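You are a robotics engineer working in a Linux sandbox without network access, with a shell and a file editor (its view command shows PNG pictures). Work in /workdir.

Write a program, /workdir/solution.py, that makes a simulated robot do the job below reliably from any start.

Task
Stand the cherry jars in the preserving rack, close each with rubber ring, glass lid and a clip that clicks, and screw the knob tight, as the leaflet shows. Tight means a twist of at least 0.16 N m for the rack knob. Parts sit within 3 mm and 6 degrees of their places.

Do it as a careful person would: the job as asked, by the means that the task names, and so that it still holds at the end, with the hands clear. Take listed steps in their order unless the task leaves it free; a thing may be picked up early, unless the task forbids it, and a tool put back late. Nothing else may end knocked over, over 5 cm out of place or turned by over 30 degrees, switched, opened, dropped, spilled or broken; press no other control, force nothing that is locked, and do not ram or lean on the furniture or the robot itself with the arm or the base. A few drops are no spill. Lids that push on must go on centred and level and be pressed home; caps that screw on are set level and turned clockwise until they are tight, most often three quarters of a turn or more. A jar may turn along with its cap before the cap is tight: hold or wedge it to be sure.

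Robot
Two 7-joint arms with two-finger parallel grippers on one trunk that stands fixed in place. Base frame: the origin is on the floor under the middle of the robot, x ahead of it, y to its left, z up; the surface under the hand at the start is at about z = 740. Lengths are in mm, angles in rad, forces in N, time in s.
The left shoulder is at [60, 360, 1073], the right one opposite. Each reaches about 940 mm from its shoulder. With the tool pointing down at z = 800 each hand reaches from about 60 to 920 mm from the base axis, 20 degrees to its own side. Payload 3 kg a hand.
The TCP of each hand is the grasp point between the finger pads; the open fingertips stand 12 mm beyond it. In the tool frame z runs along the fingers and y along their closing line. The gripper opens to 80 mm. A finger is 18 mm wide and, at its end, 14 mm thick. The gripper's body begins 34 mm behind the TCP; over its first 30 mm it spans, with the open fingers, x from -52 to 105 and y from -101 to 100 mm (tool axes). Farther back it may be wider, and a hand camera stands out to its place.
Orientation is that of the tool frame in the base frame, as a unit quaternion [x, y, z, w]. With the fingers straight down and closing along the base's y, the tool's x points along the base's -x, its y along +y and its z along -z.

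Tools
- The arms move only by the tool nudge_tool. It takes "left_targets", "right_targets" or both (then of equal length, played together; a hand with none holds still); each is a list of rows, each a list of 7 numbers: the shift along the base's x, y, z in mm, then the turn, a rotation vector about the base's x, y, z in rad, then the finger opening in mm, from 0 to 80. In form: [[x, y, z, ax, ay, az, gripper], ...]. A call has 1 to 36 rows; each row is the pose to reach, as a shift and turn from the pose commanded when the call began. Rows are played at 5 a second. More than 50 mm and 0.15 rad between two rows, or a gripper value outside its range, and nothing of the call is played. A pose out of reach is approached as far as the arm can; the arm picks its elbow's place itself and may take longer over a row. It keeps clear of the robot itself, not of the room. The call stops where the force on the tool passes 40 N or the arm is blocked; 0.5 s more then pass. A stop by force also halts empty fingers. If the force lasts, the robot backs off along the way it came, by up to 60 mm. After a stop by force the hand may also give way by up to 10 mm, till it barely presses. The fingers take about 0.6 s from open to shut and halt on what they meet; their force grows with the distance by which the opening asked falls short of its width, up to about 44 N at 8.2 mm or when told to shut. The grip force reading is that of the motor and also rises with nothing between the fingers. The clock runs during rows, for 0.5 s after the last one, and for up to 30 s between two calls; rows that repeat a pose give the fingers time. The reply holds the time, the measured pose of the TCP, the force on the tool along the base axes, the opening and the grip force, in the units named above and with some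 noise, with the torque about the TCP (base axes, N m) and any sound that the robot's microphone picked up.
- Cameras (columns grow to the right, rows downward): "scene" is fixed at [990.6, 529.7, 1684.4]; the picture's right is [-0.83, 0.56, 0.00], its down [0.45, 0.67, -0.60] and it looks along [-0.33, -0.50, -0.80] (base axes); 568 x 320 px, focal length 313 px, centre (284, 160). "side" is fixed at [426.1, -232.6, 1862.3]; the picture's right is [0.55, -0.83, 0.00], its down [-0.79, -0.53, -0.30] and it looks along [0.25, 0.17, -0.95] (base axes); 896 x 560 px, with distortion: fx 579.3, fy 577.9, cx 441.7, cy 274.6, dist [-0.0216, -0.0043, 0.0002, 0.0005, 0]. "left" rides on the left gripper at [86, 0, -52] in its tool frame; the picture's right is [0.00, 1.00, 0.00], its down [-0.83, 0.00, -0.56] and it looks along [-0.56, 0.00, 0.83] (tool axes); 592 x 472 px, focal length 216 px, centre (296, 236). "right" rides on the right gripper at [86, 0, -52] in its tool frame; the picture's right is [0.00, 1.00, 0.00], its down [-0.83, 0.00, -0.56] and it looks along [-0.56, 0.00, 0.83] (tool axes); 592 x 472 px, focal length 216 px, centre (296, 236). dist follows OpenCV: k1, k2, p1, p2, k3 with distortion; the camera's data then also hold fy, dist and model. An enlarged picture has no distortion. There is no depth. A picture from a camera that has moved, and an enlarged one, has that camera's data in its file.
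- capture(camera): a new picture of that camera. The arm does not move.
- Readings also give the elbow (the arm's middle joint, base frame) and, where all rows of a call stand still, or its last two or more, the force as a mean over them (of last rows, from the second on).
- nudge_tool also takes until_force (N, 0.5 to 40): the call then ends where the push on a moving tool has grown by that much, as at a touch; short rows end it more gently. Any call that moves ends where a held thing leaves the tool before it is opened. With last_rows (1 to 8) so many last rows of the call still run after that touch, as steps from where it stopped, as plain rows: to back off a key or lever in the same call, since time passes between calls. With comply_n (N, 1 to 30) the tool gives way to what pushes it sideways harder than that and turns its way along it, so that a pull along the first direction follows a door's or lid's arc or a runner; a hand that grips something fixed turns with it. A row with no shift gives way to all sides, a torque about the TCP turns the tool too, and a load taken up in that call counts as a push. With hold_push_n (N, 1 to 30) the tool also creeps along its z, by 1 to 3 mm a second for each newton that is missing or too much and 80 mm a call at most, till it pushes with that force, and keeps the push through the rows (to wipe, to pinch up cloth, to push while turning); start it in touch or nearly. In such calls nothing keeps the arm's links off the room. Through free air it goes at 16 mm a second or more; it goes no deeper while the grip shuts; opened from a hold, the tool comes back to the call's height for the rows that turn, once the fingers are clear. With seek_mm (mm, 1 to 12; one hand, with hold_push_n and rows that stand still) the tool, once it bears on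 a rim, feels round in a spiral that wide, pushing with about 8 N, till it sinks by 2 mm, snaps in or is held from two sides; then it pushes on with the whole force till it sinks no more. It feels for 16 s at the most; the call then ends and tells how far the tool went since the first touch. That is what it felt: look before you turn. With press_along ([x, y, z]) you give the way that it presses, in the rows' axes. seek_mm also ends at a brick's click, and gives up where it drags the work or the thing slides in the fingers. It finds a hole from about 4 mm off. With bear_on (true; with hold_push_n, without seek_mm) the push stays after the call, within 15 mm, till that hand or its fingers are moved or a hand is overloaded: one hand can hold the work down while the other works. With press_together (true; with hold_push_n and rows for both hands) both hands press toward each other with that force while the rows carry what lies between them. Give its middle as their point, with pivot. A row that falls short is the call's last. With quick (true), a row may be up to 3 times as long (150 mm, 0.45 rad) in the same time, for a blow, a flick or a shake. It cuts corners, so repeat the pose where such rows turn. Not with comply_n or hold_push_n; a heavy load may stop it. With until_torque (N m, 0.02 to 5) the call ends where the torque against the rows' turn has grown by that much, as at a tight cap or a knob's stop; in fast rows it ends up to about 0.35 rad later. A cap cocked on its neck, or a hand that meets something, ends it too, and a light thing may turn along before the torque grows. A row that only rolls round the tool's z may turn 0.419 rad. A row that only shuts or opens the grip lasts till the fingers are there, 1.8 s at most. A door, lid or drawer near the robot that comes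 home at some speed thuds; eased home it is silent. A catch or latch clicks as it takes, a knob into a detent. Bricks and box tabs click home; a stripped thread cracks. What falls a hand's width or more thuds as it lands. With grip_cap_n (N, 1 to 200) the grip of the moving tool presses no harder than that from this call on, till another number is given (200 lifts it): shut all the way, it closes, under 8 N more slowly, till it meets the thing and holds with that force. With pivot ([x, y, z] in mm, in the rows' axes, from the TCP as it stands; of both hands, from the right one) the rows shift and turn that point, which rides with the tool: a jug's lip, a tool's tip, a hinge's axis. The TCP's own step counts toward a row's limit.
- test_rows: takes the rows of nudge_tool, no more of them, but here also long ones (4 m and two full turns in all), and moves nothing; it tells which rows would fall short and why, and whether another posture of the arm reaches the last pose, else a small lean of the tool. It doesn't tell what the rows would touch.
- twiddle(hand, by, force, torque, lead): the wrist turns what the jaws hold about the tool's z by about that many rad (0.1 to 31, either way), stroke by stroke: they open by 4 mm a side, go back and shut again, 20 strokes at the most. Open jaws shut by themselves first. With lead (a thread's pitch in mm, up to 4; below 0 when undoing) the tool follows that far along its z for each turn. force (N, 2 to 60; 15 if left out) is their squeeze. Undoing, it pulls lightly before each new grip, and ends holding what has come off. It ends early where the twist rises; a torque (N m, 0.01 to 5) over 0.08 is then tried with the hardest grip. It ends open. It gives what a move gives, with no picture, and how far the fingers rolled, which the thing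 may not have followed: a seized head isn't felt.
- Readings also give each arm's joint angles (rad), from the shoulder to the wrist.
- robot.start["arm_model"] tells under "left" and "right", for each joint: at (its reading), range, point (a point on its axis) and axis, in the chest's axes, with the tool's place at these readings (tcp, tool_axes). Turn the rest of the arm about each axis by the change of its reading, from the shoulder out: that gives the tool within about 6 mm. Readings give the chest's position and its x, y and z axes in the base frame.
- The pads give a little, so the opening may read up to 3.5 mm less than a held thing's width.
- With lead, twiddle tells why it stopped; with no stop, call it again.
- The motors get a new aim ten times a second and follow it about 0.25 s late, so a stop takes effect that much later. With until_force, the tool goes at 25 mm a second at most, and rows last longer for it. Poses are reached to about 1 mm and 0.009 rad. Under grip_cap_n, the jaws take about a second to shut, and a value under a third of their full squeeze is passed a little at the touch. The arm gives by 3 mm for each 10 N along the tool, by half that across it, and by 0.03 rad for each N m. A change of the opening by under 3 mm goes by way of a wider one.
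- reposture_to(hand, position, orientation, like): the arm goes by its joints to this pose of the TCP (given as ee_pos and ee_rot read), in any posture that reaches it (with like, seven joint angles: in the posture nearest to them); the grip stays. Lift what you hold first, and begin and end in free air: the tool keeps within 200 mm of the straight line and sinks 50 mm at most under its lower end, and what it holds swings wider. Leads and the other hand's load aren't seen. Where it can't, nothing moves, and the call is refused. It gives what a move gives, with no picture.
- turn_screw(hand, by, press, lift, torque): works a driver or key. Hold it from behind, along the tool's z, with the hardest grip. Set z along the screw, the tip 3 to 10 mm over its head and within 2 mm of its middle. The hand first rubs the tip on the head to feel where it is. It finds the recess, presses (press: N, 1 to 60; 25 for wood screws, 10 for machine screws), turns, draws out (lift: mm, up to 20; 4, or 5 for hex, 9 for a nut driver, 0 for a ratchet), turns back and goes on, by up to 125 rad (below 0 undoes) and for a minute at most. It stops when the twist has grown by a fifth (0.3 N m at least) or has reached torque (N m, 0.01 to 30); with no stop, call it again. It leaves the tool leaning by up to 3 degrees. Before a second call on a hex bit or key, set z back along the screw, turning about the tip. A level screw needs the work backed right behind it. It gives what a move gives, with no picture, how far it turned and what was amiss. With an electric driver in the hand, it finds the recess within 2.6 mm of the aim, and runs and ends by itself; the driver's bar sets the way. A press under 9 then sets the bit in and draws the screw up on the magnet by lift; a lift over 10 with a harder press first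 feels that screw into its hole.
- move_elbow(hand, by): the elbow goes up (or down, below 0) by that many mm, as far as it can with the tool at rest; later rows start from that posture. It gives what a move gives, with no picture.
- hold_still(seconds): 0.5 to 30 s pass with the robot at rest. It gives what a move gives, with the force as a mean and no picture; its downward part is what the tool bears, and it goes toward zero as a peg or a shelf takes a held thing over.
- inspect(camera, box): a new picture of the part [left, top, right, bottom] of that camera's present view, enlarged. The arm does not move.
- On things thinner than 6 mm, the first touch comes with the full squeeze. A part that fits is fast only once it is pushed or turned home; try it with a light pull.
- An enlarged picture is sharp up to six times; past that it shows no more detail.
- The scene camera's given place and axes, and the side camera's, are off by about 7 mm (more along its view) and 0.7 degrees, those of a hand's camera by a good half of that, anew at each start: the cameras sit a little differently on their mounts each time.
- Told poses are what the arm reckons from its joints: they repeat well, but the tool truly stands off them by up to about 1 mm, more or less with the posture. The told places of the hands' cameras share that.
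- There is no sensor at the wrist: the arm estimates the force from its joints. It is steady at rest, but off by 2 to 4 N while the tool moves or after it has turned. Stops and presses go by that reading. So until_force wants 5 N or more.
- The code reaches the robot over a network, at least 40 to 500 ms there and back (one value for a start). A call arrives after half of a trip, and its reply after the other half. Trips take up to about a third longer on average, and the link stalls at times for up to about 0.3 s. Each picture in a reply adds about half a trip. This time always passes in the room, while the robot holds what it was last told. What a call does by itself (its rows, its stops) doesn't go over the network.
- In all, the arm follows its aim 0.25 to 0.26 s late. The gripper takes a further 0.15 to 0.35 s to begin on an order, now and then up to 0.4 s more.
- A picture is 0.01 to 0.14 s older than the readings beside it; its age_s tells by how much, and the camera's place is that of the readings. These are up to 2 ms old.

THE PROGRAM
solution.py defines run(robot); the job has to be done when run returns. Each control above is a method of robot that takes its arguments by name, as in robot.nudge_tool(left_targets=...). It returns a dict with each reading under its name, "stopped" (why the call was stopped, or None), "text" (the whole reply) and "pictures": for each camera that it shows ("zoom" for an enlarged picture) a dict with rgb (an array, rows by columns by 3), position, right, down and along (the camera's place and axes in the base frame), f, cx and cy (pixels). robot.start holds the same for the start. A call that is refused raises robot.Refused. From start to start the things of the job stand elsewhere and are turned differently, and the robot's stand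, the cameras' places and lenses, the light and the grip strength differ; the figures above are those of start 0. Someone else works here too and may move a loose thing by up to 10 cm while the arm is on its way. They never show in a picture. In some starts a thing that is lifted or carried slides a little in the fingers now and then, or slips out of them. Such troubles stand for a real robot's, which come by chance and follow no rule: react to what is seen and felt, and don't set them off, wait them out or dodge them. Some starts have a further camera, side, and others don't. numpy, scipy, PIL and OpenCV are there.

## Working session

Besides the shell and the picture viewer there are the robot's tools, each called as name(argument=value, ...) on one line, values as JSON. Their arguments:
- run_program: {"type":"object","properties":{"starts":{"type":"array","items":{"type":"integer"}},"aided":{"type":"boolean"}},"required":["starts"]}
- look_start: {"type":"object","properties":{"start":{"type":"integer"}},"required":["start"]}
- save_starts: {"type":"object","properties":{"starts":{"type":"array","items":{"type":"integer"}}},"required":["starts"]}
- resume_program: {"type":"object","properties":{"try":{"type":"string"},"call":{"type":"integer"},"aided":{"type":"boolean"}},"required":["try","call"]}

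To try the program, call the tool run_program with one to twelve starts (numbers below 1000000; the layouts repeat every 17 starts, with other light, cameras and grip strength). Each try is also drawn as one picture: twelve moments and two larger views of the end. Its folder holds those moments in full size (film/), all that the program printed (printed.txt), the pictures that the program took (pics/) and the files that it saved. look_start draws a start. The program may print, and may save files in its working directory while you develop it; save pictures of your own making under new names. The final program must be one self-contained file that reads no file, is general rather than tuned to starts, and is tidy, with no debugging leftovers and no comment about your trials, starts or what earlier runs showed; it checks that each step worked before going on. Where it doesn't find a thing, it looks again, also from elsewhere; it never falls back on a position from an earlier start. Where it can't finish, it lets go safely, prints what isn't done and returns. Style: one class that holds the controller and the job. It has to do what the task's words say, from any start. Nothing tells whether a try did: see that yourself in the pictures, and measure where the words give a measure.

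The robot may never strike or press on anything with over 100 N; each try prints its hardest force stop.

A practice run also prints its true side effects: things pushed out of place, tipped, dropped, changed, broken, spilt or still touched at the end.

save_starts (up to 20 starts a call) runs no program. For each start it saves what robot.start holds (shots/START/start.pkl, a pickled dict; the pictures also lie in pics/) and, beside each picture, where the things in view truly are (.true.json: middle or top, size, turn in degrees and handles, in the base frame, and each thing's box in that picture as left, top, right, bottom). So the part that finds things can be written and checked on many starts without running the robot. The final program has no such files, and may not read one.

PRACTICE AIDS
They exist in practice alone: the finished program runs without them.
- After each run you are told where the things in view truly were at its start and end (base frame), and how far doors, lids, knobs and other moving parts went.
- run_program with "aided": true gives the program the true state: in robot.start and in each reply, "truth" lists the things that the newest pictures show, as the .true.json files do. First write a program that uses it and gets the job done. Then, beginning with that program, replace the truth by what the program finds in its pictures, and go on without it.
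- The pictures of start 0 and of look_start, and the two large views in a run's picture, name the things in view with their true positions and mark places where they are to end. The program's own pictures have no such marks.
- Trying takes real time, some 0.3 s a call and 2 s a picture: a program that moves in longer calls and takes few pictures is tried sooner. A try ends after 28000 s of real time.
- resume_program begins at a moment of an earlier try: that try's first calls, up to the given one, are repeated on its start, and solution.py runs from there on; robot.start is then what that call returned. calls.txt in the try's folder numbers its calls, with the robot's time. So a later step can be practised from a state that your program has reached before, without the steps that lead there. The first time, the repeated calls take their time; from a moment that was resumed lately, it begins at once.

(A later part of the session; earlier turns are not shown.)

```bash
cd /workdir/dev; wc -l head.py job.py core.py core_v7.py; cp core_v7.py ../solution.py; cat job.py
```

```text
   543 head.py
   730 job.py
  1273 core.py
  1260 core_v7.py
  3806 total
# ---------------------------------------------------------------------------------------- the job

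def least_effort(ways):
    return min((effort for effort, _ in ways), default=math.inf)


class Canner:
    """Moves the two hands, finds the parts with the hand cameras and does the leaflet's steps.

    A step that goes wrong raises RuntimeError; the hand then frees itself, the table is looked over again
    and the step is repeated.
    """

    def __init__(self, robot):
        self.robot, self.reading = robot, robot.start
        self.aim = {hand: self.tool(hand) for hand in SIDES}
        self.opening = {hand: 80.0 for hand in SIDES}
        self.told_mount = {hand: inv(self.tool(hand)) @ camera_pose(robot.start['pictures'][hand]) for hand in SIDES}
        self.mount = dict(self.told_mount)
        self.wood = {hand: np.array([0.2, -0.3], np.float32) for hand in SIDES}
        self.hand = 'left'            # the hand at work; the other one is parked
        self.load = None              # what that hand holds: its kind and its pose in the tool's frame
        self.table = self.leaflet = self.rack = None
        self.board = []               # places along the rails of the rings' board
        self.loose = {kind: [] for kind in (*STEPS, *LYING)}
        self.layers = [0, 0, 0, 0]    # how many of the steps are done at each seat
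        self.tight = False
        self.goal = None              # the tool pose that the present step is after
        self.failed = []              # such poses of steps that went wrong
        self.doubted = []             # kinds and places of parts that seemed to be there but could not be taken

    # ------------------------------------------------------------------ moving

    def tool(self, hand=None):
        hand = hand or self.hand
        return pose(self.reading[hand + '_ee_pos'], Rotation.from_quat(self.reading[hand + '_ee_rot']).as_rotvec())

    def width(self):
        return self.reading[self.hand + '_grip_width']

    def nudge(self, rows, **options):
        """Plays rows with the working hand. Tells whether they ran to their end."""
        self.reading = self.robot.nudge_tool(**{self.hand + '_targets': [[float(v) for v in row] for row in rows]}, **options)
        if self.reading['stopped']:
            self.aim[self.hand] = self.tool()
        return not self.reading['stopped']

    def move(self, target, step=45.0, guard=None):
        """Goes straight to a pose, or as far as a touch of guard newtons. Tells whether it got there."""
        hand, start = self.hand, self.aim[self.hand]
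        turn = swing(hand, start, target)
        turn = abs(turn) + angle_between(upright(0, 0, 0, turn) @ start, target)
        count = math.ceil(max(norm(target[:3, 3] - start[:3, 3]) / step, turn / 0.13, 1))
        if count > 20:
            return self.move(between(hand, start, target, 0.5), step, guard) and self.move(target, step, guard)
        way = [between(hand, start, target, (i + 1) / count) for i in range(count)] + [target]
        if not self.nudge([[*(at[:3, 3] - start[:3, 3]), *turn_of(at @ inv(start)), self.opening[hand]] for at in way],
                          **({'until_force': guard} if guard else {})):
            return False
        # Small misses are mostly play in the joints, so only half of one is carried into the next move.
        reached = self.tool()
        miss = norm(reached[:3, 3] - target[:3, 3]) + 100 * angle_between(target, reached)
        self.aim[hand] = between(hand, target, reached, 0.5) if miss < 5.5 else reached
        return miss < 13

    def go(self, target, step=45.0, guard=None):
        if not self.move(target, step, guard):
            raise RuntimeError(f"the {self.hand} hand did not get to its goal: {self.reading['stopped'] or 'out of reach'}")

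    def grip(self, opening, force=None):
        self.opening[self.hand] = opening
        return self.nudge([[0, 0, 0, 0, 0, 0, opening]] * 2, **({'grip_cap_n': force} if force else {}))

    def bulk(self):
        """Points on the hand and its load, in the tool's frame."""
        held = [moved(self.load.place, hull_of(self.load.kind))] if self.load else []
        return np.vstack([HAND_BODY, finger_points(80), *held])

    def above(self, tool):
        """The pose over this one at which the hand and its load pass over the parts."""
        return raised(tool, max(0.0, CLEAR - moved(tool, self.bulk())[:, 2].min()))

    def rise(self):
        for _ in range(6):
            if self.above(self.tool())[2, 3] < self.tool()[2, 3] + 6:
                return
            if not self.move(self.above(self.aim[self.hand]), 30) and self.reading['stopped']:
                break
        raise RuntimeError(f"the {self.hand} hand did not get clear: {self.reading['stopped'] or 'out of reach'}")

    def travel(self, target):
        """Goes up and across to above a pose; nearer to the robot if the straight way meets the leaflet or is out of reach."""
        self.rise()
        start, end, bulk = self.aim[self.hand], self.above(target), self.bulk()
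        for back in (0, 60, 120, 180, 240):
            turns = [pose((-np.clip(at[0, 3] - 450, 0, back), 0, 0)) @ at for at in (start, end)]
            way = [between(self.hand, *turns, share) for share in np.linspace(0, 1, 25)]
            clear = self.leaflet is None or min(self.leaflet_gap(moved(at, bulk)) for at in way) > 20
            if clear and max(norm(arm_of(self.hand, at)[0]) for at in way) < REACH:
                break
        for at in (turns if back else []) + [end]:
            self.go(at, 35 if self.load else 45)

    def wound_up(self):
        """Whether the arm's first and third joints have drifted against each other, which costs reach and accuracy."""
        angles = self.reading[self.hand + '_joint angles']
        return abs(angles[0] - angles[2]) > 1.2

    def park(self):
        hand = self.hand
        self.travel(hand_pose(450, 560 * SIDES[hand], 1150))
        if self.wound_up():
            self.reading = self.robot.reposture_to(hand=hand, position=self.reading[hand + '_ee_pos'], orientation=self.reading[hand + '_ee_rot'],
                                                   like=self.robot.start[hand + '_joint angles'])
            self.aim[hand] = self.tool()

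    def use(self, hand):
        if hand != self.hand or self.wound_up():
            self.park()
            self.hand = hand

    # ------------------------------------------------------------------ looking

    def look(self, points=None):
        """A picture from the working hand's camera, enlarged around some points if they are given."""
        if points is None:
            picture = self.robot.capture(camera=self.hand)['pictures'][self.hand]
        else:
            whole = self.robot.start['pictures'][self.hand]
            size = np.array(whole['rgb'].shape[1::-1])
            lens = Record(camera=self.tool() @ self.mount[self.hand], f=whole['f'], centre=np.array([whole['cx'], whole['cy']]))
            pixels = np.clip(project(lens, points), 0, size)
            half = size / 2 * np.clip(((np.ptp(pixels, axis=0) + 8) / size).max(), 0.17, 0.98)
            middle = np.clip((pixels.min(0) + pixels.max(0)) / 2, half, size - half)
            picture = self.robot.inspect(camera=self.hand, box=[int(v) for v in (*(middle - half), *(middle + half))])['pictures']['zoom']
        tool = camera_pose(picture) @ inv(self.told_mount[self.hand])
        view = Record(rgb=picture['rgb'], f=picture['f'], centre=np.array([picture['cx'], picture['cy']]) - 0.5, tool=tool,
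                      camera=tool @ self.mount[self.hand], opening=self.width(), clear=np.zeros(picture['rgb'].shape[:2], np.float32))
        view.clear[4:-4, 4:-4] = 1
        develop(view, self.wood[self.hand])
        return view

    def look_at(self, kind, place, margin):
        view = self.look(np.vstack([moved(place, hull_of(kind)) + shift for shift in circle(margin, 0, 4)]))
        hide_gripper(view)
        return view

    def calibrate(self):
        """Finds where the camera truly sits on the hand from how it shows the fingers."""
        views = []
        for opening in (14, 70):
            self.grip(opening)
            views.append(self.look(moved(self.tool(), box((-15, 15), (-opening / 2 - 28, opening / 2 + 28), (-12, 22)))))
            views[-1].camera, views[-1].opening = self.mount[self.hand], opening
        _, fingers = fit(views, finger_outline, np.eye(4), (15, 15, 15, 0, 0, 0))
        match, fingers = fit(views, finger_outline, fingers, (1, 1, 1, 0.008, 0.008, 0.008), tries=1)
        if match < 0.45:
            raise RuntimeError(f'the {self.hand} camera does not show the fingers')
        self.mount[self.hand] = inv(fingers) @ self.mount[self.hand]

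    def overview(self, hand, shift):
        """Pictures of the table from high above, developed with the table's colour as they show it."""
        self.use(hand)
        views, spots, shades = [], patch((480, 900), (-450, 450), TABLE, 8), []
        for x, y in STATIONS:
            self.travel(hand_pose(x + shift[0], y * SIDES[hand] + shift[1], 1150, 0, 0.2))
            if self.mount[hand] is self.told_mount[hand]:
                self.calibrate()
            views.append(self.look())
            hide_gripper(views[-1])
            pixels = project(views[-1], spots)[None]
            shades.append(chroma(sample(views[-1].rgb, pixels))[sample(views[-1].clear, pixels) > 0.99])
        self.wood[hand] = np.median(np.vstack(shades), 0)
        for view in views:
            develop(view, self.wood[hand])
        return views

    def survey(self, attempt):
        """Finds the table, the leaflet, the rack and the loose parts. Each attempt looks from other places."""
        shift = (0, 0) if attempt == 0 else 45 * np.array([math.cos(2.4 * attempt), math.sin(2.4 * attempt)])
        hands = sorted(SIDES, key=lambda hand: hand != self.hand)
        self.map_table([view for hand in hands for view in self.overview(hand, shift)], disturbed=attempt > 0)

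    def map_table(self, views, disturbed):
        def best(kind, low, high):
            found = search(views, kind, low, high, 1)
            if not found:
                raise RuntimeError(f'the {kind} is not in sight')
            return found[0][1]

        self.leaflet = best('leaflet', (600, -450), (1150, 450))
        for view in views:
            hide(view, LEAFLET * [1, 1.06, 1], self.leaflet)
        self.table = fit(views, table_outline, upright(760, 0, TABLE), (220, 220, 0, 0, 0, 0))[1]
        low, high = self.table[:2, 3] - TABLE_HALF + 25, self.table[:2, 3] + TABLE_HALF - 25
        self.find_rack(views, best('rack', low, high))
        for view in views:
            view.clear *= covered(view, 0.98 * TABLE_TOP, self.table)
            hide(view, np.vstack([circle(102, 0), circle(102 if any(self.layers) else 50, 110 if any(self.layers) else 17)]), self.rack)
            hide(view, np.vstack([circle(9, 0), circle(9, 150)]), self.rack)
        self.find_parts(views, low, high, disturbed)

    def find_rack(self, views, near):
        views = nearest(views, near, 2)
        yaw = 0.0 if self.rack is None else yaw_of(self.rack)
        match, rack = max((fit(views, rack_outline, upright(*near[:3, 3], yaw + turn), (8, 8, 0, 0, 0, 0.14), tries=1)
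                           for turn in np.radians(range(-37, 45, 15))), key=lambda item: item[0])
        if match < PARTS['rack'].match:
            raise RuntimeError('the rack is not in sight')
        self.rack = rack

    def find_parts(self, views, low, high, disturbed):
        """Notes the likeliest places in an area for as many parts as are still to be fitted. Disturbed ones may have toppled."""
        self.loose, taken = {kind: [] for kind in self.loose}, [(self.rack, 100)]
        free = lambda place: self.leaflet_gap([place[:3, 3]]) > 20 and all(apart(place, other) > room for other, room in taken)
        for kind in ('lid', 'ring', 'jar', 'clip', 'knob'):
            wanted, found = len(self.open_seats(kind)), []
            forms = [(kind, RAILS)] * (kind == 'ring') + [(form, 0) for form in (forms_of(kind) if disturbed else [kind])]
            for form, foot in forms if wanted else ():
                for score, place in [item for item in search(views, form, low, high, 20, foot) if free(item[1])][:wanted + 5]:
                    near = nearest(views, place, 3)
                    match, place = fit(near, OUTLINES[form], place, (10, 12, 0, 0, 0, 0.2 * (form in LONG)), tries=2)
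                    if match + 0.25 * score > PARTS[kind].match:
                        doubts = sum(other == form and apart(place, there) < 20 for other, there in self.doubted) + 0.1 * (form in LYING)
                        found.append((match + 0.25 * score - 0.2 * doubts, toward_tab(near[0], place) if kind == 'ring' else place, form))
            for _, place, form in sorted(found, key=lambda item: -item[0]):
                if wanted and free(place):
                    self.loose[form].append(place)
                    taken.append((place, PARTS[kind].radius + 12))
                    wanted -= 1
        row = list(filter(on_rails, self.loose['ring']))
        if len(row) >= 2 and not self.board:
            along = np.linalg.svd([place[:2, 3] - row[0][:2, 3] for place in row])[2][0]
            self.board = [upright(*place[:3, 3], math.atan2(-along[0], along[1])) for place in row]

    def find_part(self, kind, place):
        """Measures a loose part from close by and puts its place right. Returns the kind that it proves to be."""
        view, form = self.look_at(kind, place, 16), kind
        if kind in LYING:
            match, found, form = recognise([view], forms_of(kind), place)
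        else:
            match, found = fit([view], OUTLINES[kind], place, (12, 12, 2.5, 0, 0, {'clip': 0.25, 'knob': 0.4, 'rack': 0.05}.get(kind, 0)))
        if match < PARTS[form].match:
            self.doubted.append((kind, place))
            raise RuntimeError(f'the {kind} is not where it was seen')
        place[:] = toward_tab(view, found) if kind == 'ring' else found
        if form != kind:
            self.forget(kind, place)
            self.loose[form].append(place)
        return form

    def forget(self, kind, place):
        if kind in self.loose:
            self.loose[kind] = [other for other in self.loose[kind] if other is not place]

    def measure_load(self):
        """Finds how the part sits in the fingers now, as it may have slid. Tells whether the picture showed that."""
        self.check_load()
        kind = self.load.kind
        view = self.look_at(kind, self.tool() @ self.load.place, 10)
        place = view.tool @ self.load.place
        pivot = inv(place) @ upright(*moved(view.tool, (0, 0, 6)), yaw_of(view.tool))
        spread = (4, 0.5, 8, 0.09, 0.15, 0.02) if kind in ('ring', 'lid') else (1, 0.5, 9, 0.005, 0.01, 0.02)
< truncated lines 270-442 >
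... guard=10)
        ways = self.grasps(hand, kind, place, any_way) if self.find_part(kind, place) == kind else []
        tools = [tool for _, tool in ways if abs(tilt_of(tool) - tilt_of(grasp)) < 0.005 and angle_between(tool, grasp) < 0.4]
        if tools:
            self.take(kind, place, min(tools, key=lambda tool: angle_between(tool, grasp)))
        else:
            self.failed.append(grasp)
        return bool(tools)

    def take(self, kind, place, grasp):
        """Lowers the open fingers round a part, shuts them and checks the grip."""
        part = PARTS[kind]
        over = part.height - part.tips + 4
        self.go(raised(grasp, over + 10))
        self.go(raised(grasp, over))
        if self.move(grasp, over / 9.5, guard=8):
            self.aim[self.hand] = grasp
        short = self.tool()[2, 3] - grasp[2, 3]
        if short > 4:
            raise RuntimeError(f'the fingers met something on their way round the {kind}')
        if short > 1:                 # the tips rest on what the part lies on, and must be free to slide
            self.go(raised(self.tool(), 0.8))
        if not self.grip(0, part.force):
            self.grip(0)              # a part that shifts as the fingers meet it can end the first call early
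        if abs(self.width() - part.width) > 3:
            raise RuntimeError(f'the fingers did not close on the {kind}')
        # The fingers have centred the part between them, and squared it up if it is long.
        skew = wrapped(yaw_of(place) - yaw_of(self.tool()), np.pi / 2) * (kind in LONG)
        self.load = Record(kind=kind, place=inv(self.tool()) @ place @ upright(0, 0, 0, -skew))
        self.load.place[1, 3] = 0
        self.forget(kind, place)

    def check_load(self):
        if self.width() < PARTS[self.load.kind].width - 5:
            kind, self.load = self.load.kind, None
            raise RuntimeError(f'the {kind} has left the fingers')

    def holding(self, place, yaw):
        """The tool's pose, turned to yaw, that has its load level at a place."""
        turn = yaw_of(self.tool() @ self.load.place) - yaw_of(self.tool())
        return upright(*place[:3, 3], yaw + turn) @ inv(self.load.place)

    def release(self):
        """Lets go of the load and returns its pose."""
        kind, place, self.load = self.load.kind, self.tool() @ self.load.place, None
        self.grip(self.width() + (30 if kind == 'rack' else 10))      # the rack's post has a collar to pass
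        return place

    def let_down(self, spot):
        """Lowers the load till the table bears it, lets go of it and returns its pose there."""
        depth, touch = (7, 16) if self.load.kind == 'rack' else (3, 6)
        self.move(self.holding(upright(*spot[:2, 3], TABLE - depth), yaw_of(self.aim[self.hand])), 2, guard=touch)
        place = self.release()
        self.rise()
        return upright(*place[:2, 3], TABLE, yaw_of(place))

    def set_down(self, tool):
        """Carries the load to where it stands on the table with the tool at this pose. Returns its pose there."""
        spot, yaw, self.goal = tool @ self.load.place, yaw_of(tool), tool
        if self.load.kind == 'rack':
            self.go(raised(self.tool(), 10), 4)
            self.go(raised(self.holding(spot, yaw), 10), 12, guard=15)
        else:
            self.travel(tool)
            self.go(raised(tool, 45), guard=10)
            self.measure_load()
            self.go(raised(self.holding(spot, yaw), 15), guard=10)
        self.check_load()
        return self.let_down(spot)

    def relocate(self, kind, places, drawback):
        """Takes one of some parts to a spot of little drawback. Tells whether there was a way to try that."""
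        ways = [(*way, hand, place) for hand in SIDES for place in places for way in self.grasps(hand, kind, place, any_way=True)[:2]]
        for _, grasp, hand, place in sorted(ways, key=lambda way: way[0]):
            if self.find_spot(hand, kind, inv(grasp) @ place, place, drawback) is not None:
                if self.pick(hand, kind, place, grasp, any_way=True):
                    self.put_aside(place, drawback)
                return True
        return False

    def shift_rack(self, shunned=()):
        """Takes the rack, low over the table and so past all things, to a spot that suits. Tells whether there was one."""
        def drawback(rack):
            gaps = beside(np.linspace(self.rack[:3, 3], rack[:3, 3], 12), self.pillars(self.rack))
            passes = (gaps >= np.minimum(gaps[0], PARTS['rack'].radius + 4)).all()
            return 0 if passes and self.suits(rack, 12, shunned) else math.inf

        return self.relocate('rack', [self.rack], drawback)

    def fetch(self, kind, places, drawback):
        """Brings one of some parts to a spot of little drawback, or else moves the rack away from one that it hems in."""
        hemmed = [place for place in places if apart(place, self.rack) < RACK_ROOM]
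        if not (self.relocate(kind, places, drawback) or any(self.shift_rack([place]) for place in hemmed)):
            self.doubted += [(kind, place) for place in places]
            raise RuntimeError(f'no {kind} is where a hand can take it' if places else f'no loose {kind} is in sight')

    def put_aside(self, place, drawback=lambda place: 0):
        """Sets the load, which came from place, on a spot of little drawback and puts place right."""
        kind = self.load.kind
        tool = self.find_spot(self.hand, kind, self.load.place, place, drawback)
        if tool is None:
            raise RuntimeError(f'there is no free spot for the {kind}')
        place[:] = self.set_down(tool)
        if kind in self.loose:
            self.loose[kind].append(place)

    def stand_up(self, kind, place):
        """Turns a lying part upright, or first brings it to where that can be done."""
        ways = [(*way, hand) for hand in SIDES for way in self.grasps(hand, kind, place)]
        if not ways:
            return self.fetch(kind, [place], lambda place: least_effort(way for hand in SIDES for way in self.grasps(hand, kind, place)))
        _, grasp, hand = min(ways, key=lambda way: way[0])
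        if self.pick(hand, kind, place, grasp):
            self.load = Record(kind=LYING[kind].standing, place=self.load.place @ toppled(kind))
            self.put_aside(place)

    def put_on(self, kind, seat):
        """Brings the load onto its seat, once the camera has shown where both are."""
        part, ways = PARTS[kind], self.fittings(self.hand, kind, seat)
        if not ways:
            raise RuntimeError(f'the seat for the {kind} is out of reach')
        self.goal = ways[0][1]
        at = lambda height: raised(self.holding(self.seat_pose(kind, seat), yaw_of(self.goal)), height - part.seated)
        self.travel(at(part.rim + 40))
        if kind == 'jar' and not self.find_seat(kind, seat):      # the jar is about to pass the post's top
            raise RuntimeError('the rack is not where it was seen')
        for over in (25, 35, 20, 45) if kind == 'knob' else (50, 38, 62, 45):
            self.check_load()
            self.go(at(part.rim + over), guard=10)
            if self.measure_load() and self.find_seat(kind, seat):
                if self.move(at(part.rim + 14), guard=10) and self.ease_home(at(part.seated)):
                    return
                self.go(raised(self.tool(), 15))
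        raise RuntimeError(f'the {kind} does not go onto its seat')

    def ease_home(self, target):
        """Lowers the load gently to a tool pose; if it catches on an edge, tries the spots around. Tells whether it went home."""
        kind, part = self.load.kind, PARTS[self.load.kind]
        for offset in (*np.zeros((2, 3)), *circle(1.6, 0, 3), *-circle(1.6, 0, 3)):
            spot = pose(offset) @ target
            if not self.move(raised(spot, part.rim + 5 - part.seated), guard=10):
                break
            self.move(raised(spot, -3), 2.5, guard=20 if kind == 'clip' else 7)
            self.check_load()
            lowest = min((self.tool() @ self.load.place)[2, 3], moved(self.tool(), (0, 0, 12))[2])
            if lowest < self.rack[2, 3] + part.home:
                return kind != 'clip' or 'snap' in self.reading['text']
        return False

    def screw_tight(self):
        """Turns the knob till it resists with well over the twist that counts as tight."""
        self.load = None
        for _ in range(7):
            self.reading = self.robot.twiddle(hand=self.hand, by=31, force=15, torque=0.3, lead=1.25)
            self.aim[self.hand], self.opening[self.hand] = self.tool(), max(self.width(), 48)
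            if 'torque asked' in (self.reading['stopped'] or ''):
                return
        raise RuntimeError('the knob does not get tight')

    def free_hand(self):
        """Stands what the hand holds on the table, or else opens it, and lifts it clear."""
        if self.load and self.load.kind == 'rack':
            self.let_down(self.tool() @ self.load.place)
        elif self.load and self.grip(0) and self.width() > PARTS[self.load.kind].width - 5:
            self.rise()
            tool = self.find_spot(self.hand, self.load.kind, self.load.place, self.tool() @ self.load.place)
            if tool is not None:
                self.set_down(tool)
        self.load = None
        if self.opening[self.hand] == 0:
            self.grip(min(80, max(self.width() + 8, 30)))
        self.rise()

    # ------------------------------------------------------------------ the steps

    def bring_near(self, kind, places):
        """Moves one of these parts to where a hand that reaches its seat can take it, even beside a full rack."""
        hands = [hand for hand in SIDES if any(self.fittings(hand, kind, seat) for seat in self.open_seats(kind))]
        self.fetch(kind, places, lambda place: least_effort(way for hand in hands for way in self.grasps(hand, kind, place, layers=FULL)))

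    def bring_rack(self):
        """Moves the rack to a spot that suits, or else clears away the part that stands most in its way."""
        if self.shift_rack():
            return
        ahead = pose((-100, 0, 0)) @ self.rack
        near = [(kind, place) for kind in ON_TABLE for place in self.loose[kind] if apart(place, ahead) < 220]
        if not near:
            raise RuntimeError('the rack cannot be brought into reach')
        kind, place = min(near, key=lambda item: apart(item[1], ahead))
        self.fetch(kind, [place], lambda spot: 0 if apart(spot, ahead) > 230 else math.inf)

    def gets_shut_in(self, kind, place):
        """Whether a part will be much harder to take once the rack is full."""
        now, then = (least_effort(way for hand in SIDES for way in self.grasps(hand, kind, place, True, layers))
                     for layers in (self.layers, FULL))
        return then > max(now + 25, 60)

    def deliver(self, kind, seat):
        """Fits the load and lets go of it. Tells whether it did, or else the part slipped out over its seat."""
        try:
            self.put_on(kind, seat)
        except RuntimeError:
            if self.width() > PARTS[kind].width - 5 or apart(self.tool(), self.seat_pose(kind, seat)) > 20:
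                raise
            self.load = None
            self.grip(PARTS[kind].opening)
            return False
        if kind == 'knob':
            self.screw_tight()
        else:
            self.release()
        return True

    def install(self, kind, seat):
        """Puts the load on its seat and makes sure that it sits there; what lies askew is taken up and put on again."""
        for _ in range(3):
            delivered = self.deliver(kind, seat)
            if delivered and kind == 'clip':      # its click has told
                return
            place, seated = self.find_fitted(kind, seat)
            if seated and (delivered or kind in ('jar', 'ring', 'lid')):
                return
            if delivered and kind == 'knob':
                break
            # The fingertips go down to the part's lower side, but stay above what lies under it.
            sunk = PARTS[kind].radius * abs(place[:3, 2] @ self.tool()[:3, 1])
            foot = max(place[2, 3] - sunk, self.seat_pose(kind, seat)[2, 3] + 2)
            self.grip(PARTS[kind].opening)
            self.take(kind, place, self.hold_pose(kind, upright(*place[:2, 3], foot), yaw_of(self.tool())))
        raise RuntimeError(f'the {kind} does not sit in its place')

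    def advance(self, kind):
        """Fits one more part of a kind, or brings the rack or a part to where that can be done."""
        for fallen in LYING:
            if self.loose[fallen]:
                return self.stand_up(fallen, self.loose[fallen][0])
        if not self.suits(self.rack, 0 if any(self.layers) else 6):
            return self.bring_rack()
        for later in () if any(self.layers) else ON_TABLE:
            for place in self.loose[later]:
                if self.gets_shut_in(later, place):
                    return self.bring_near(later, [place])
        choice = self.plan(kind)
        if choice is None:
            return self.bring_near(kind, self.loose[kind])
        hand, place, grasp, seat = choice
        if self.pick(hand, kind, place, grasp):
            self.install(kind, seat)
            if kind == 'knob':
                self.tight = True
            else:
                self.layers[seat] += 1

    def clear_hands(self):
        """Leaves both hands empty and parked high beside the table's middle."""
        self.free_hand()
        for self.hand in sorted(SIDES, key=lambda hand: hand != self.hand):
            self.go(raised(self.aim[self.hand], max(0.0, min(100.0, 1150 - self.tool()[2, 3]))))
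            self.park()

    def run(self):
        troubles, surveyed = [], False
        for _ in range(80):
            try:
                if not surveyed:
                    if self.table is None:
                        self.clear_hands()
                    self.free_hand()
                    self.survey(len(troubles))
                    surveyed = True
                self.advance(STEPS[min(self.layers)])
            except (RuntimeError, self.robot.Refused) as error:
                self.setback(troubles, error)
                surveyed = False
            if self.tight or len(troubles) > 14:
                break
        for _ in range(3):
            try:
                self.clear_hands()
                break
            except (RuntimeError, self.robot.Refused) as error:
                self.setback(troubles, error)
        if not self.tight:
            left = ', '.join(f'{len(self.open_seats(kind))} x {kind}' for kind in STEPS if self.open_seats(kind))
            print('Not done:', left, *troubles[-1:], sep='\n')

    def setback(self, troubles, error):
        troubles.append(str(error))
        if self.goal is not None:
            self.failed.append(self.goal)
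        self.goal = None


def run(robot):
    Canner(robot).run()
```

```bash
cd /workdir/dev; sed -n 268,445p job.py; cat t_resume.py; cat hooks.py | head -60
```

```text
    def find_seat(self, kind, seat):
        """Measures the seat under the load, by the rack or by what is already there. Tells whether it is in sight."""
        below = STEPS[STEPS.index(kind) - 1] if kind in ('ring', 'lid', 'clip') else 'rack'
        self.rack[2, 3] = TABLE
        place = self.rack if below == 'rack' else self.seat_pose(below, seat)
        if below == 'rack':
            view = self.look(moved(self.seat_pose(kind, seat), circle(85 if kind == 'jar' else 38, 0)))
            hide_gripper(view)
        else:
            view = self.look_at(below, place, 14)
        hide(view, hull_of(kind) * [1.05, 1.05, 1], view.tool @ self.load.place)
        spread = (9, 9, 0.5, 0, 0, 0.05) if kind == 'jar' else (9, 9, 2.5, 0, 0, 0)
        match, found = fit([view], OUTLINES['stud' if kind == 'knob' else below], place, spread)
        if match >= PARTS[below].match:
            self.rack = found @ inv(place) @ self.rack
        return match >= PARTS[below].match

    def find_fitted(self, kind, seat):
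        """Lifts the empty hand off a seat and looks at the part there. Returns its pose, and whether that is its place."""
        part, place, yaw = PARTS[kind], self.seat_pose(kind, seat), yaw_of(self.aim[self.hand])
        expected = upright(*place[:3, 3], yaw + np.pi / 2)
        lean, turn = 0.16 * (kind in ('ring', 'lid')), {'clip': 0.15, 'knob': 0.4}.get(kind, 0)
        for height in (18, 45, 75):
            self.go(raised(self.hold_pose(kind, place, yaw), part.height - part.tips + height), guard=12)
            view = self.look_at(kind, place, 14)
            for over in (0, 6, 12):
                match, found = fit([view], OUTLINES[kind], raised(expected, over), (6, 6, 4, lean, lean, turn))
                if match >= part.match + 0.08:
                    return found, apart(found, place) < 4.5 and found[2, 3] < place[2, 3] + 2.2 and tilt_of(found) < 0.06
        raise RuntimeError(f'the {kind} is not on its seat')

    # ------------------------------------------------------------------ planning

    def open_seats(self, kind):
        if kind == 'knob':
            return [] if self.tight else [0]
        return [seat for seat, layers in enumerate(self.layers) if layers <= STEPS.index(kind)]

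    def seat_pose(self, kind, seat, rack=None):
        rack = self.rack if rack is None else rack
        return raised(rack if kind == 'knob' else rack @ pose(SEATS[seat]), PARTS[kind].seated)

    def pillars(self, without=None, layers=None, rack=None):
        """Upright cylinders (x, y, radius, top) around all things but one, with the rack as it is or as it might be."""
        rack, things = self.rack if rack is None else rack, [(place, 48, 0) for place in self.board]
        if rack is not without:
            things += [(rack, 100, 17), (rack, 8, 147)]
            things += [(rack @ pose(seat), 30, STACK[count]) for seat, count in zip(SEATS, layers or self.layers)]
        for kind, places in self.loose.items():
            spots, radius = ([-23, 0, 23], 12) if kind == 'clip' else ([0], PARTS[kind].radius)
            things += [(place @ pose((x, 0, 0)), radius, PARTS[kind].height) for place in places for x in spots if place is not without]
        return np.array([(*place[:2, 3], radius, place[2, 3] + height) for place, radius, height in things]).reshape(-1, 4)

    def leaflet_gap(self, points):
        x, y, z = moved(inv(self.leaflet), points).T
        return np.max([LEAFLET_SLOPE * z - x, np.abs(y) - LEAFLET[:, 1].max(), z - LEAFLET[:, 2].max()], 0).min()

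    def gap(self, points, pillars):
        gaps = np.hypot(beside(points, pillars).clip(0), (points[:, 2:] - pillars[:, 3]).clip(0))
        return min(gaps.min(initial=999), self.leaflet_gap(points))

    def effort(self, hand, tool, opening, pillars, slack=0):
        """How awkward a pose is for a hand, or infinity if it is out of reach or too near something.

        The arm's reach and room are only estimates; slack is by how much a pose may strain them.
        """
        arm, across = arm_of(hand, tool)
        stretch, out, turn = norm(arm), norm((moved(tool, (0, 0, -207)) - shoulder(hand))[:2]), twist(hand, tool)
        if stretch > REACH + slack or out < 280 or not -3.35 < turn * SIDES[hand] < 1.8:
            return math.inf
        body, forearm = moved(tool, HAND_BODY), shoulder(hand) - arm + FOREARM[:, :2] @ [arm / stretch, across]
        hand_gap, table_gap = self.gap(np.vstack([body, moved(tool, finger_points(opening))]), pillars), body[:, 2].min() - TABLE - 5
        arm_gap = min(self.gap(forearm, pillars), forearm[:, 2].min() - TABLE) - 52
        strain = max(0, stretch - REACH, (3 - arm_gap) / 1.5)
        if min(hand_gap, table_gap) < 3 or strain > slack:
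            return math.inf
        failures = sum(apart(tool, other) < 25 and angle_between(tool, other) < 0.3 for other in self.failed)
        return (10 * turn ** 2 + 100 * tilt_of(tool) + 0.15 * sum(max(0, 22 - gap) ** 2 for gap in (min(hand_gap, arm_gap), table_gap))
                + 0.4 * max(0, stretch - 670) + 50 * strain + 40 * failures)

    def ranked(self, hand, tools, opening, pillars, slack=0):
        ways = [(self.effort(hand, tool, opening, pillars, slack), tool) for tool in tools]
        return sorted((way for way in ways if way[0] < math.inf), key=lambda way: way[0])

    def hold_pose(self, kind, place, yaw, pitch=0.0):
        """The tool's pose when it grips an upright part, with the middle of the fingertips' pads on the part's axis."""
        height = PARTS[kind].tips + 6 * math.cos(pitch) + 7 * abs(math.sin(pitch))
        return hand_pose(*place[:2, 3], place[2, 3] + height, yaw, pitch) @ pose((0, 0, -6))

    def grasps(self, hand, kind, place, any_way=False, layers=None):
        """The ways (effort, tool pose) to grip a part: those from which it can be fitted or stood up, or any way at all."""
        yaw, pillars, pitches = yaw_of(place), self.pillars(place, layers), (0,)
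        if kind in LYING:
            yaws, pitches = yaw + np.radians([180] + [0] * any_way), (LYING[kind].lean,)
            place = place @ pose((LYING[kind].ahead, 0, 0))
        elif kind == 'clip':
            yaws = yaw + np.radians([90, 270] + [0, 180] * any_way)
        elif kind == 'knob':
            yaws = yaw + np.radians(range(0, 360, 15 if any_way else 45))
        elif kind == 'ring':
            # One finger comes down beside the tab, and both outside the rails.
            tab = wrapped(yaw - yaw_of(self.board[0]), np.pi) if on_rails(place) and self.board else None
            turns = [-0.65, 0.65] if tab is None else [side * 0.49 - tab / 2 for side in (-1, 1) if side * tab < 0.08]
            yaws = [yaw + turn + side * np.pi / 2 for turn in turns for side in (-1, 1)]
            pillars = pillars if tab is None else pillars[pillars[:, 3] > TABLE + RAILS + 8]
        else:
            yaws = np.radians(range(0, 360, 10))
        if any_way:
            pitches = (0, -0.12, -0.22, -0.3, -0.36, -0.44, -0.54, -0.64, 0.2, 0.35, 0.45, 0.55, 0.65)
        # Where there is no room to grip a long part squarely, the fingers come down askew and turn it as they shut.
        for skew in (0, 0.2, 0.4) if any_way and kind in LONG else (0,):
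            tools = [self.hold_pose(kind, place, yaw + turn, pitch) for yaw in yaws for turn in {skew, -skew} for pitch in pitches]
            if ways := self.ranked(hand, tools, PARTS[kind].opening, pillars, slack=8 * any_way):
                return ways
        return []

    def fittings(self, hand, kind, seat, rack=None):
        """The ways (effort, tool pose) to hold a part at its seat. Clips all lie the same way, clear of the rings' tabs."""
        place = self.seat_pose(kind, seat, rack)
        turns = {'ring': (90, 270), 'clip': (0, 180)}.get(kind, (0, 90, 180, 270))
        tools = [self.hold_pose(kind, place, yaw_of(place) + math.radians(turn)) for turn in turns]
        layers = [count * (kind == 'knob' or other != seat) for other, count in enumerate(self.layers)]
        return self.ranked(hand, tools, PARTS[kind].width + 8, self.pillars(None, layers, rack))

    def suits(self, rack, spare, shunned=()):
        """Whether a rack there, give or take spare mm, has its open seats in reach and keeps off the rings and other shunned places."""
        shunned = [*shunned, *filter(on_rails, [] if any(self.layers) else self.loose['ring'])]
        return (all(apart(rack, place) > RACK_ROOM + spare for place in shunned)
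                and all(any(self.fittings(hand, kind, seat, pose((shift, 0, 0)) @ rack) for hand in SIDES)
                        for kind in STEPS for seat in self.open_seats(kind) for shift in {spare, -spare}))

    def plan(self, kind):
        """The best (hand, part, grasp, seat) by which one hand can take a part to its seat, or None."""
        seats = {hand: {seat: ways[0][0] for seat in self.open_seats(kind) if (ways := self.fittings(hand, kind, seat))} for hand in SIDES}
        parts = {hand: {i: ways[0] for i, place in enumerate(self.loose[kind]) if (ways := self.grasps(hand, kind, place))} for hand in SIDES}
        choices = []
        for hand, other in itertools.permutations(SIDES):
            for (seat, seat_effort), (i, (effort, grasp)) in itertools.product(seats[hand].items(), parts[hand].items()):
                # What only this hand can do comes first, and far seats before the near ones that would hide them.
                cost = effort + 0.3 * seat_effort + 60 * (seat in seats[other]) + 30 * (i in parts[other]) + 15 * (hand != self.hand)
                choices.append((cost - 0.3 * self.seat_pose(kind, seat)[0, 3], hand, self.loose[kind][i], grasp, seat))
        return min(choices, key=lambda choice: choice[0])[1:] if choices else None

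    def find_spot(self, hand, kind, held, origin, drawback=lambda place: 0):
        """The tool's pose to stand a part, held like this, on a free spot that is near, handy and of little drawback, or None."""
        radius, pillars, spots = PARTS[kind].radius, self.pillars(origin), patch(*zip(-TABLE_HALF, TABLE_HALF), 0, 20)
        to_edge, spots = (TABLE_HALF - np.abs(spots[:, :2])).min(1) - radius, moved(self.table, spots)
        to_things = beside(spots, pillars).min(1, initial=999) - radius
        room, ample = np.minimum(to_edge / 2, to_things), 15 if kind == 'rack' else 35
        costs = 0.25 * norm(spots[:, :2] - origin[:2, 3], axis=1) + 5 * (ample - room).clip(0)
        turns = [yaw_of(origin)] if kind == 'rack' else np.radians(range(0, 360, 20))
        least, best = math.inf, None
        for cost, spot in sorted(zip(costs[room > 15], spots[room > 15]), key=lambda item: item[0]):
            if cost + 100 * tilt_of(held) < least and self.leaflet_gap([spot]) > radius + ample:
                for effort, tool in self.ranked(hand, [upright(*spot, turn) @ inv(held) for turn in turns], PARTS[kind].opening, pillars)[:2]:
                    if cost + effort < least and (total := cost + effort + drawback(tool @ held)) < least:
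                        least, best = total, tool
        return best

    # ------------------------------------------------------------------ handling

    def pick(self, hand, kind, place, grasp, any_way=False):
        """Looks at a part from just above it and grips it, unless the look calls for another grasp. Tells whether it did."""
        over = PARTS[kind].height - PARTS[kind].tips + 14
        self.use(hand)
        self.goal, self.opening[hand] = grasp, PARTS[kind].opening
        self.travel(grasp)
        self.go(raised(grasp, over), guard=10)
        ways = self.grasps(hand, kind, place, any_way) if self.find_part(kind, place) == kind else []
        tools = [tool for _, tool in ways if abs(tilt_of(tool) - tilt_of(grasp)) < 0.005 and angle_between(tool, grasp) < 0.4]
        if tools:
            self.take(kind, place, min(tools, key=lambda tool: angle_between(tool, grasp)))
        else:
            self.failed.append(grasp)
        return bool(tools)

    def take(self, kind, place, grasp):


# ---- practice harness: takes up a resumed try with the given layers
def _resume(robot, layers, hand):
    r = _Robot(robot)
    start = dict(robot.start)
    start['pictures'] = {h: robot.capture(camera=h)['pictures'][h] for h in SIDES}
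    start['left_joint angles'], start['right_joint angles'] = [0.099, -0.026, 0.131, 2.105, 0.005, 1.063, 0.229], [0.161, 0.171, 0.08, 1.948, -0.016, 1.023, 0.248]
    r.start = start
    job = _S.job = Canner(r); job.reading = robot.start
    job.layers, job.hand = list(layers), hand
    job.opening = {h: robot.start[h + '_grip_width'] for h in SIDES}
    s0 = job.survey; job.survey = lambda attempt: s0(attempt + 1)
    return job
def _go(job):
    t = time.time()
    try: job.run()
    except BaseException: _p('CRASH', traceback.format_exc()); print('CRASH'); raise
    finally:
        _p('END', job.layers, job.tight, 'calls', _S.n, 'sim', job.reading['t'], 'real', round(time.time() - t)); pickle.dump(_REC, open('rec.pkl', 'wb'))


# ======================================================================= development hooks
import pickle, time, traceback
np.set_printoptions(suppress=True, precision=2, linewidth=250)
_LOG = open('log.txt', 'w'); _REC = []; _S = Record(n=0, pic=0, job=None, truth=None, last={})
def _p(*a): print(*a, file=_LOG, flush=True)
def _f(m): return f"{m[:3, 3].round(1)} y{math.degrees(yaw_of(m)):.1f} t{math.degrees(tilt_of(m)):.1f}"
class _Robot:
    def __init__(s, r): s.r = r; s.start = r.start; s.Refused = r.Refused
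    def __getattr__(s, name):
        def call(**kw):
            r = getattr(s.r, name)(**kw); _S.n += 1
            if r.get('truth'): _S.truth = r['truth']
            if name in ('capture', 'inspect'): _S.pic = _S.n
            else:
                h = _S.job.hand
                extra = [l for l in r['text'].split('\n') if not l.startswith(('left_', 'right_', 'chest', 't:', 'truth', 'stopped', 'stops so far', 'left joints allow', 'right joints allow')) and l]
                _p('   ', _S.n, name[:5], r['t'], h[0], r[h + '_ee_pos'], 'F', r[h + '_contact_force'], 'w', r[h + '_grip_width'], r[h + '_gripper_force'], 'J%.1f' % (r[h + '_joint angles'][0] - r[h + '_joint angles'][2]), r['stopped'] or '', *[e[:150] for e in extra])
            return r
        return call
_fit0, _look0 = fit, Canner.look
def _look(self, points=None):
    v = _look0(self, points); v.n = _S.pic; v.hand = self.hand; v.truth = _S.truth; _S.truth = None
    _REC.append(dict(what='look', n=v.n, hand=self.hand, f=v.f, centre=v.centre, tool=v.tool, camera=v.camera, opening=v.opening, wood=self.wood[self.hand], truth=v.truth, stack=list(_STACK),
                     load=self.load and (self.load.kind, self.load.place.copy()), layers=list(self.layers), png=cv2.imencode('.jpg', v.rgb, [1, 97, cv2.IMWRITE_JPEG_SAMPLING_FACTOR, cv2.IMWRITE_JPEG_SAMPLING_FACTOR_444])[1].tobytes()))
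    return v
Canner.look = _look
def fit(views, outline, place, spread, *a, **k):
    q, P = _fit0(views, outline, place, spread, *a, **k); d = inv(place) @ P
    if spread[0] == 18: return q, P
    _REC.append(dict(what='fit', n=[v.n for v in views], outline=_name(outline), place=place.copy(), spread=spread, args=a, q=q, found=P.copy(), stack=list(_STACK), clear=[np.packbits(v.clear > .5) for v in views] and None))
    _p('  fit', _STACK[-1], _name(outline), [v.n for v in views], f'q{q:.2f}', _f(P), 'd', d[:3, 3], np.degrees(turn_of(d)))
    return q, P
_STACK = []
_name = lambda o: getattr(o, '__name__', None) or o.args[0]
def _wrap(name):
    f = getattr(Canner, name)
    def g(self, *a, **k):
        _STACK.append(name); _p(name, *[_f(x) if isinstance(x, np.ndarray) and x.shape == (4, 4) else x for x in a if isinstance(x, (str, int, np.ndarray))])
        try: r = f(self, *a, **k)
        finally: _STACK.pop()
        if name == 'survey':
            _p('  table', _f(self.table), 'leaflet', _f(self.leaflet), 'rack', _f(self.rack))
            for kind, l in self.loose.items(): (l or kind in STEPS) and _p('  ', kind, *map(_f, l))
        if name == 'take' and EXTRA:
            _STACK.append('gripped'); self.look_at(self.load.kind, self.tool() @ self.load.place, 8); _STACK.pop()
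        return r
    setattr(Canner, name, g)
EXTRA = False
for _n in ('calibrate', 'survey', 'pick', 'take', 'measure_load', 'set_down', 'fetch', 'shift_rack', 'find_seat', 'put_on', 'screw_tight', 'find_fitted', 'free_hand', 'stand_up'): _wrap(_n)
_rec0 = recognise
def recognise(views, kinds, place):
    r = _rec0(views, kinds, place); _p('  fit', _STACK[-1], 'recognise', r[2], f'q{r[0]:.2f}', _f(r[1])); return r
_sb = Canner.setback
def _setback(self, t, e): _p('SETBACK', _S.n, e); print('setback', _S.n, str(e)[:110]); _sb(self, t, e)
Canner.setback = _setback
def run(robot):
    t = time.time(); _S.job = Canner(_Robot(robot))
    try: _S.job.run()
```

```bash
cd /workdir; ls; ls -d tries/* 2>/dev/null | tail -20; diff dev/core_v7.py dev/core.py
```

```text
dev
pics
runs
shots
solution.py
start0
21a22
> RACK_ROOM = 188.0                 # from the middle of a full rack to where a hand fits beside it
93a95,99
> def beside(points, pillars):
>     """The level distance of each point from each upright cylinder (x, y, radius, top)."""
>     return norm(points[:, None, :2] - pillars[:, :2], axis=2) - pillars[:, 2]
> 
> 
864,865c870,871
<         beside = norm(points[:, None, :2] - pillars[:, :2], axis=2) - pillars[:, 2]
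<         return min(np.hypot(beside.clip(0), (points[:, 2:] - pillars[:, 3]).clip(0)).min(initial=999), self.leaflet_gap(points))
---
>         gaps = np.hypot(beside(points, pillars).clip(0), (points[:, 2:] - pillars[:, 3]).clip(0))
>         return min(gaps.min(initial=999), self.leaflet_gap(points))
930,932c936,939
<     def suits(self, rack, spare):
<         """Whether a rack there, give or take spare mm, leaves room to take the rings and has all its open seats in reach."""
<         return (all(apart(rack, place) > 188 + spare for place in filter(on_rails, self.loose['ring']))
---
>     def suits(self, rack, spare, shunned=()):
>         """Whether a rack there, give or take spare mm, has its open seats in reach and keeps off the rings and other shunned places."""
>         shunned = [*shunned, *filter(on_rails, [] if any(self.layers) else self.loose['ring'])]
>         return (all(apart(rack, place) > RACK_ROOM + spare for place in shunned)
952c959
<         to_things = (norm(spots[:, None, :2] - pillars[:, :2], axis=2) - pillars[:, 2]).min(1) - radius
---
>         to_things = beside(spots, pillars).min(1, initial=999) - radius
964,971d970
<     def way_to_fetch(self, kind, places, drawback):
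<         """The best (hand, part, grasp) by which one of some parts can be brought to a spot of little drawback, or None."""
<         ways = [(*way, hand, place) for hand in SIDES for place in places for way in self.grasps(hand, kind, place, any_way=True)[:2]]
<         for _, grasp, hand, place in sorted(ways, key=lambda way: way[0]):
<             if self.find_spot(hand, kind, inv(grasp) @ place, place, drawback) is not None:
<                 return hand, place, grasp
<         return None
< 
1049a1049,1067
>     def relocate(self, kind, places, drawback):
>         """Takes one of some parts to a spot of little drawback. Tells whether there was a way to try that."""
>         ways = [(*way, hand, place) for hand in SIDES for place in places for way in self.grasps(hand, kind, place, any_way=True)[:2]]
>         for _, grasp, hand, place in sorted(ways, key=lambda way: way[0]):
>             if self.find_spot(hand, kind, inv(grasp) @ place, place, drawback) is not None:
>                 if self.pick(hand, kind, place, grasp, any_way=True):
>                     self.put_aside(place, drawback)
>                 return True
>         return False
> 
>     def shift_rack(self, shunned=()):
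>         """Takes the rack, low over the table and so past all things, to a spot that suits. Tells whether there was one."""
>         def drawback(rack):
>             gaps = beside(np.linspace(self.rack[:3, 3], rack[:3, 3], 12), self.pillars(self.rack))
>             passes = (gaps >= np.minimum(gaps[0], PARTS['rack'].radius + 4)).all()
>             return 0 if passes and self.suits(rack, 12, shunned) else math.inf
> 
>         return self.relocate('rack', [self.rack], drawback)
> 
1051,1053c1069,1071
<         """Brings one of some parts to a spot of little drawback."""
<         way = self.way_to_fetch(kind, places, drawback)
<         if way is None:
---
>         """Brings one of some parts to a spot of little drawback, or else moves the rack away from one that it hems in."""
>         hemmed = [place for place in places if apart(place, self.rack) < RACK_ROOM]
>         if not (self.relocate(kind, places, drawback) or any(self.shift_rack([place]) for place in hemmed)):
1056,1058d1073
<         hand, place, grasp = way
<         if self.pick(hand, kind, place, grasp, any_way=True):
<             self.put_aside(place, drawback)
1145,1150c1160,1163
<         """Moves the rack, low over the table, to a spot that suits, or else clears away the part that stands most in its way."""
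<         def unfit(rack):
<             way = np.linspace(self.rack[:3, 3], rack[:3, 3], 12)[1:]
<             return 0 if self.gap(way, pillars) > PARTS['rack'].radius + 4 and self.suits(rack, 12) else math.inf
< 
<         pillars, ahead = self.pillars(self.rack), pose((-100, 0, 0)) @ self.rack
---
>         """Moves the rack to a spot that suits, or else clears away the part that stands most in its way."""
>         if self.shift_rack():
>             return
>         ahead = pose((-100, 0, 0)) @ self.rack
1152,1153c1165,1166
<         if not near or self.way_to_fetch('rack', [self.rack], unfit):
<             return self.fetch('rack', [self.rack], unfit)
---
>         if not near:
>             raise RuntimeError('the rack cannot be brought into reach')
```

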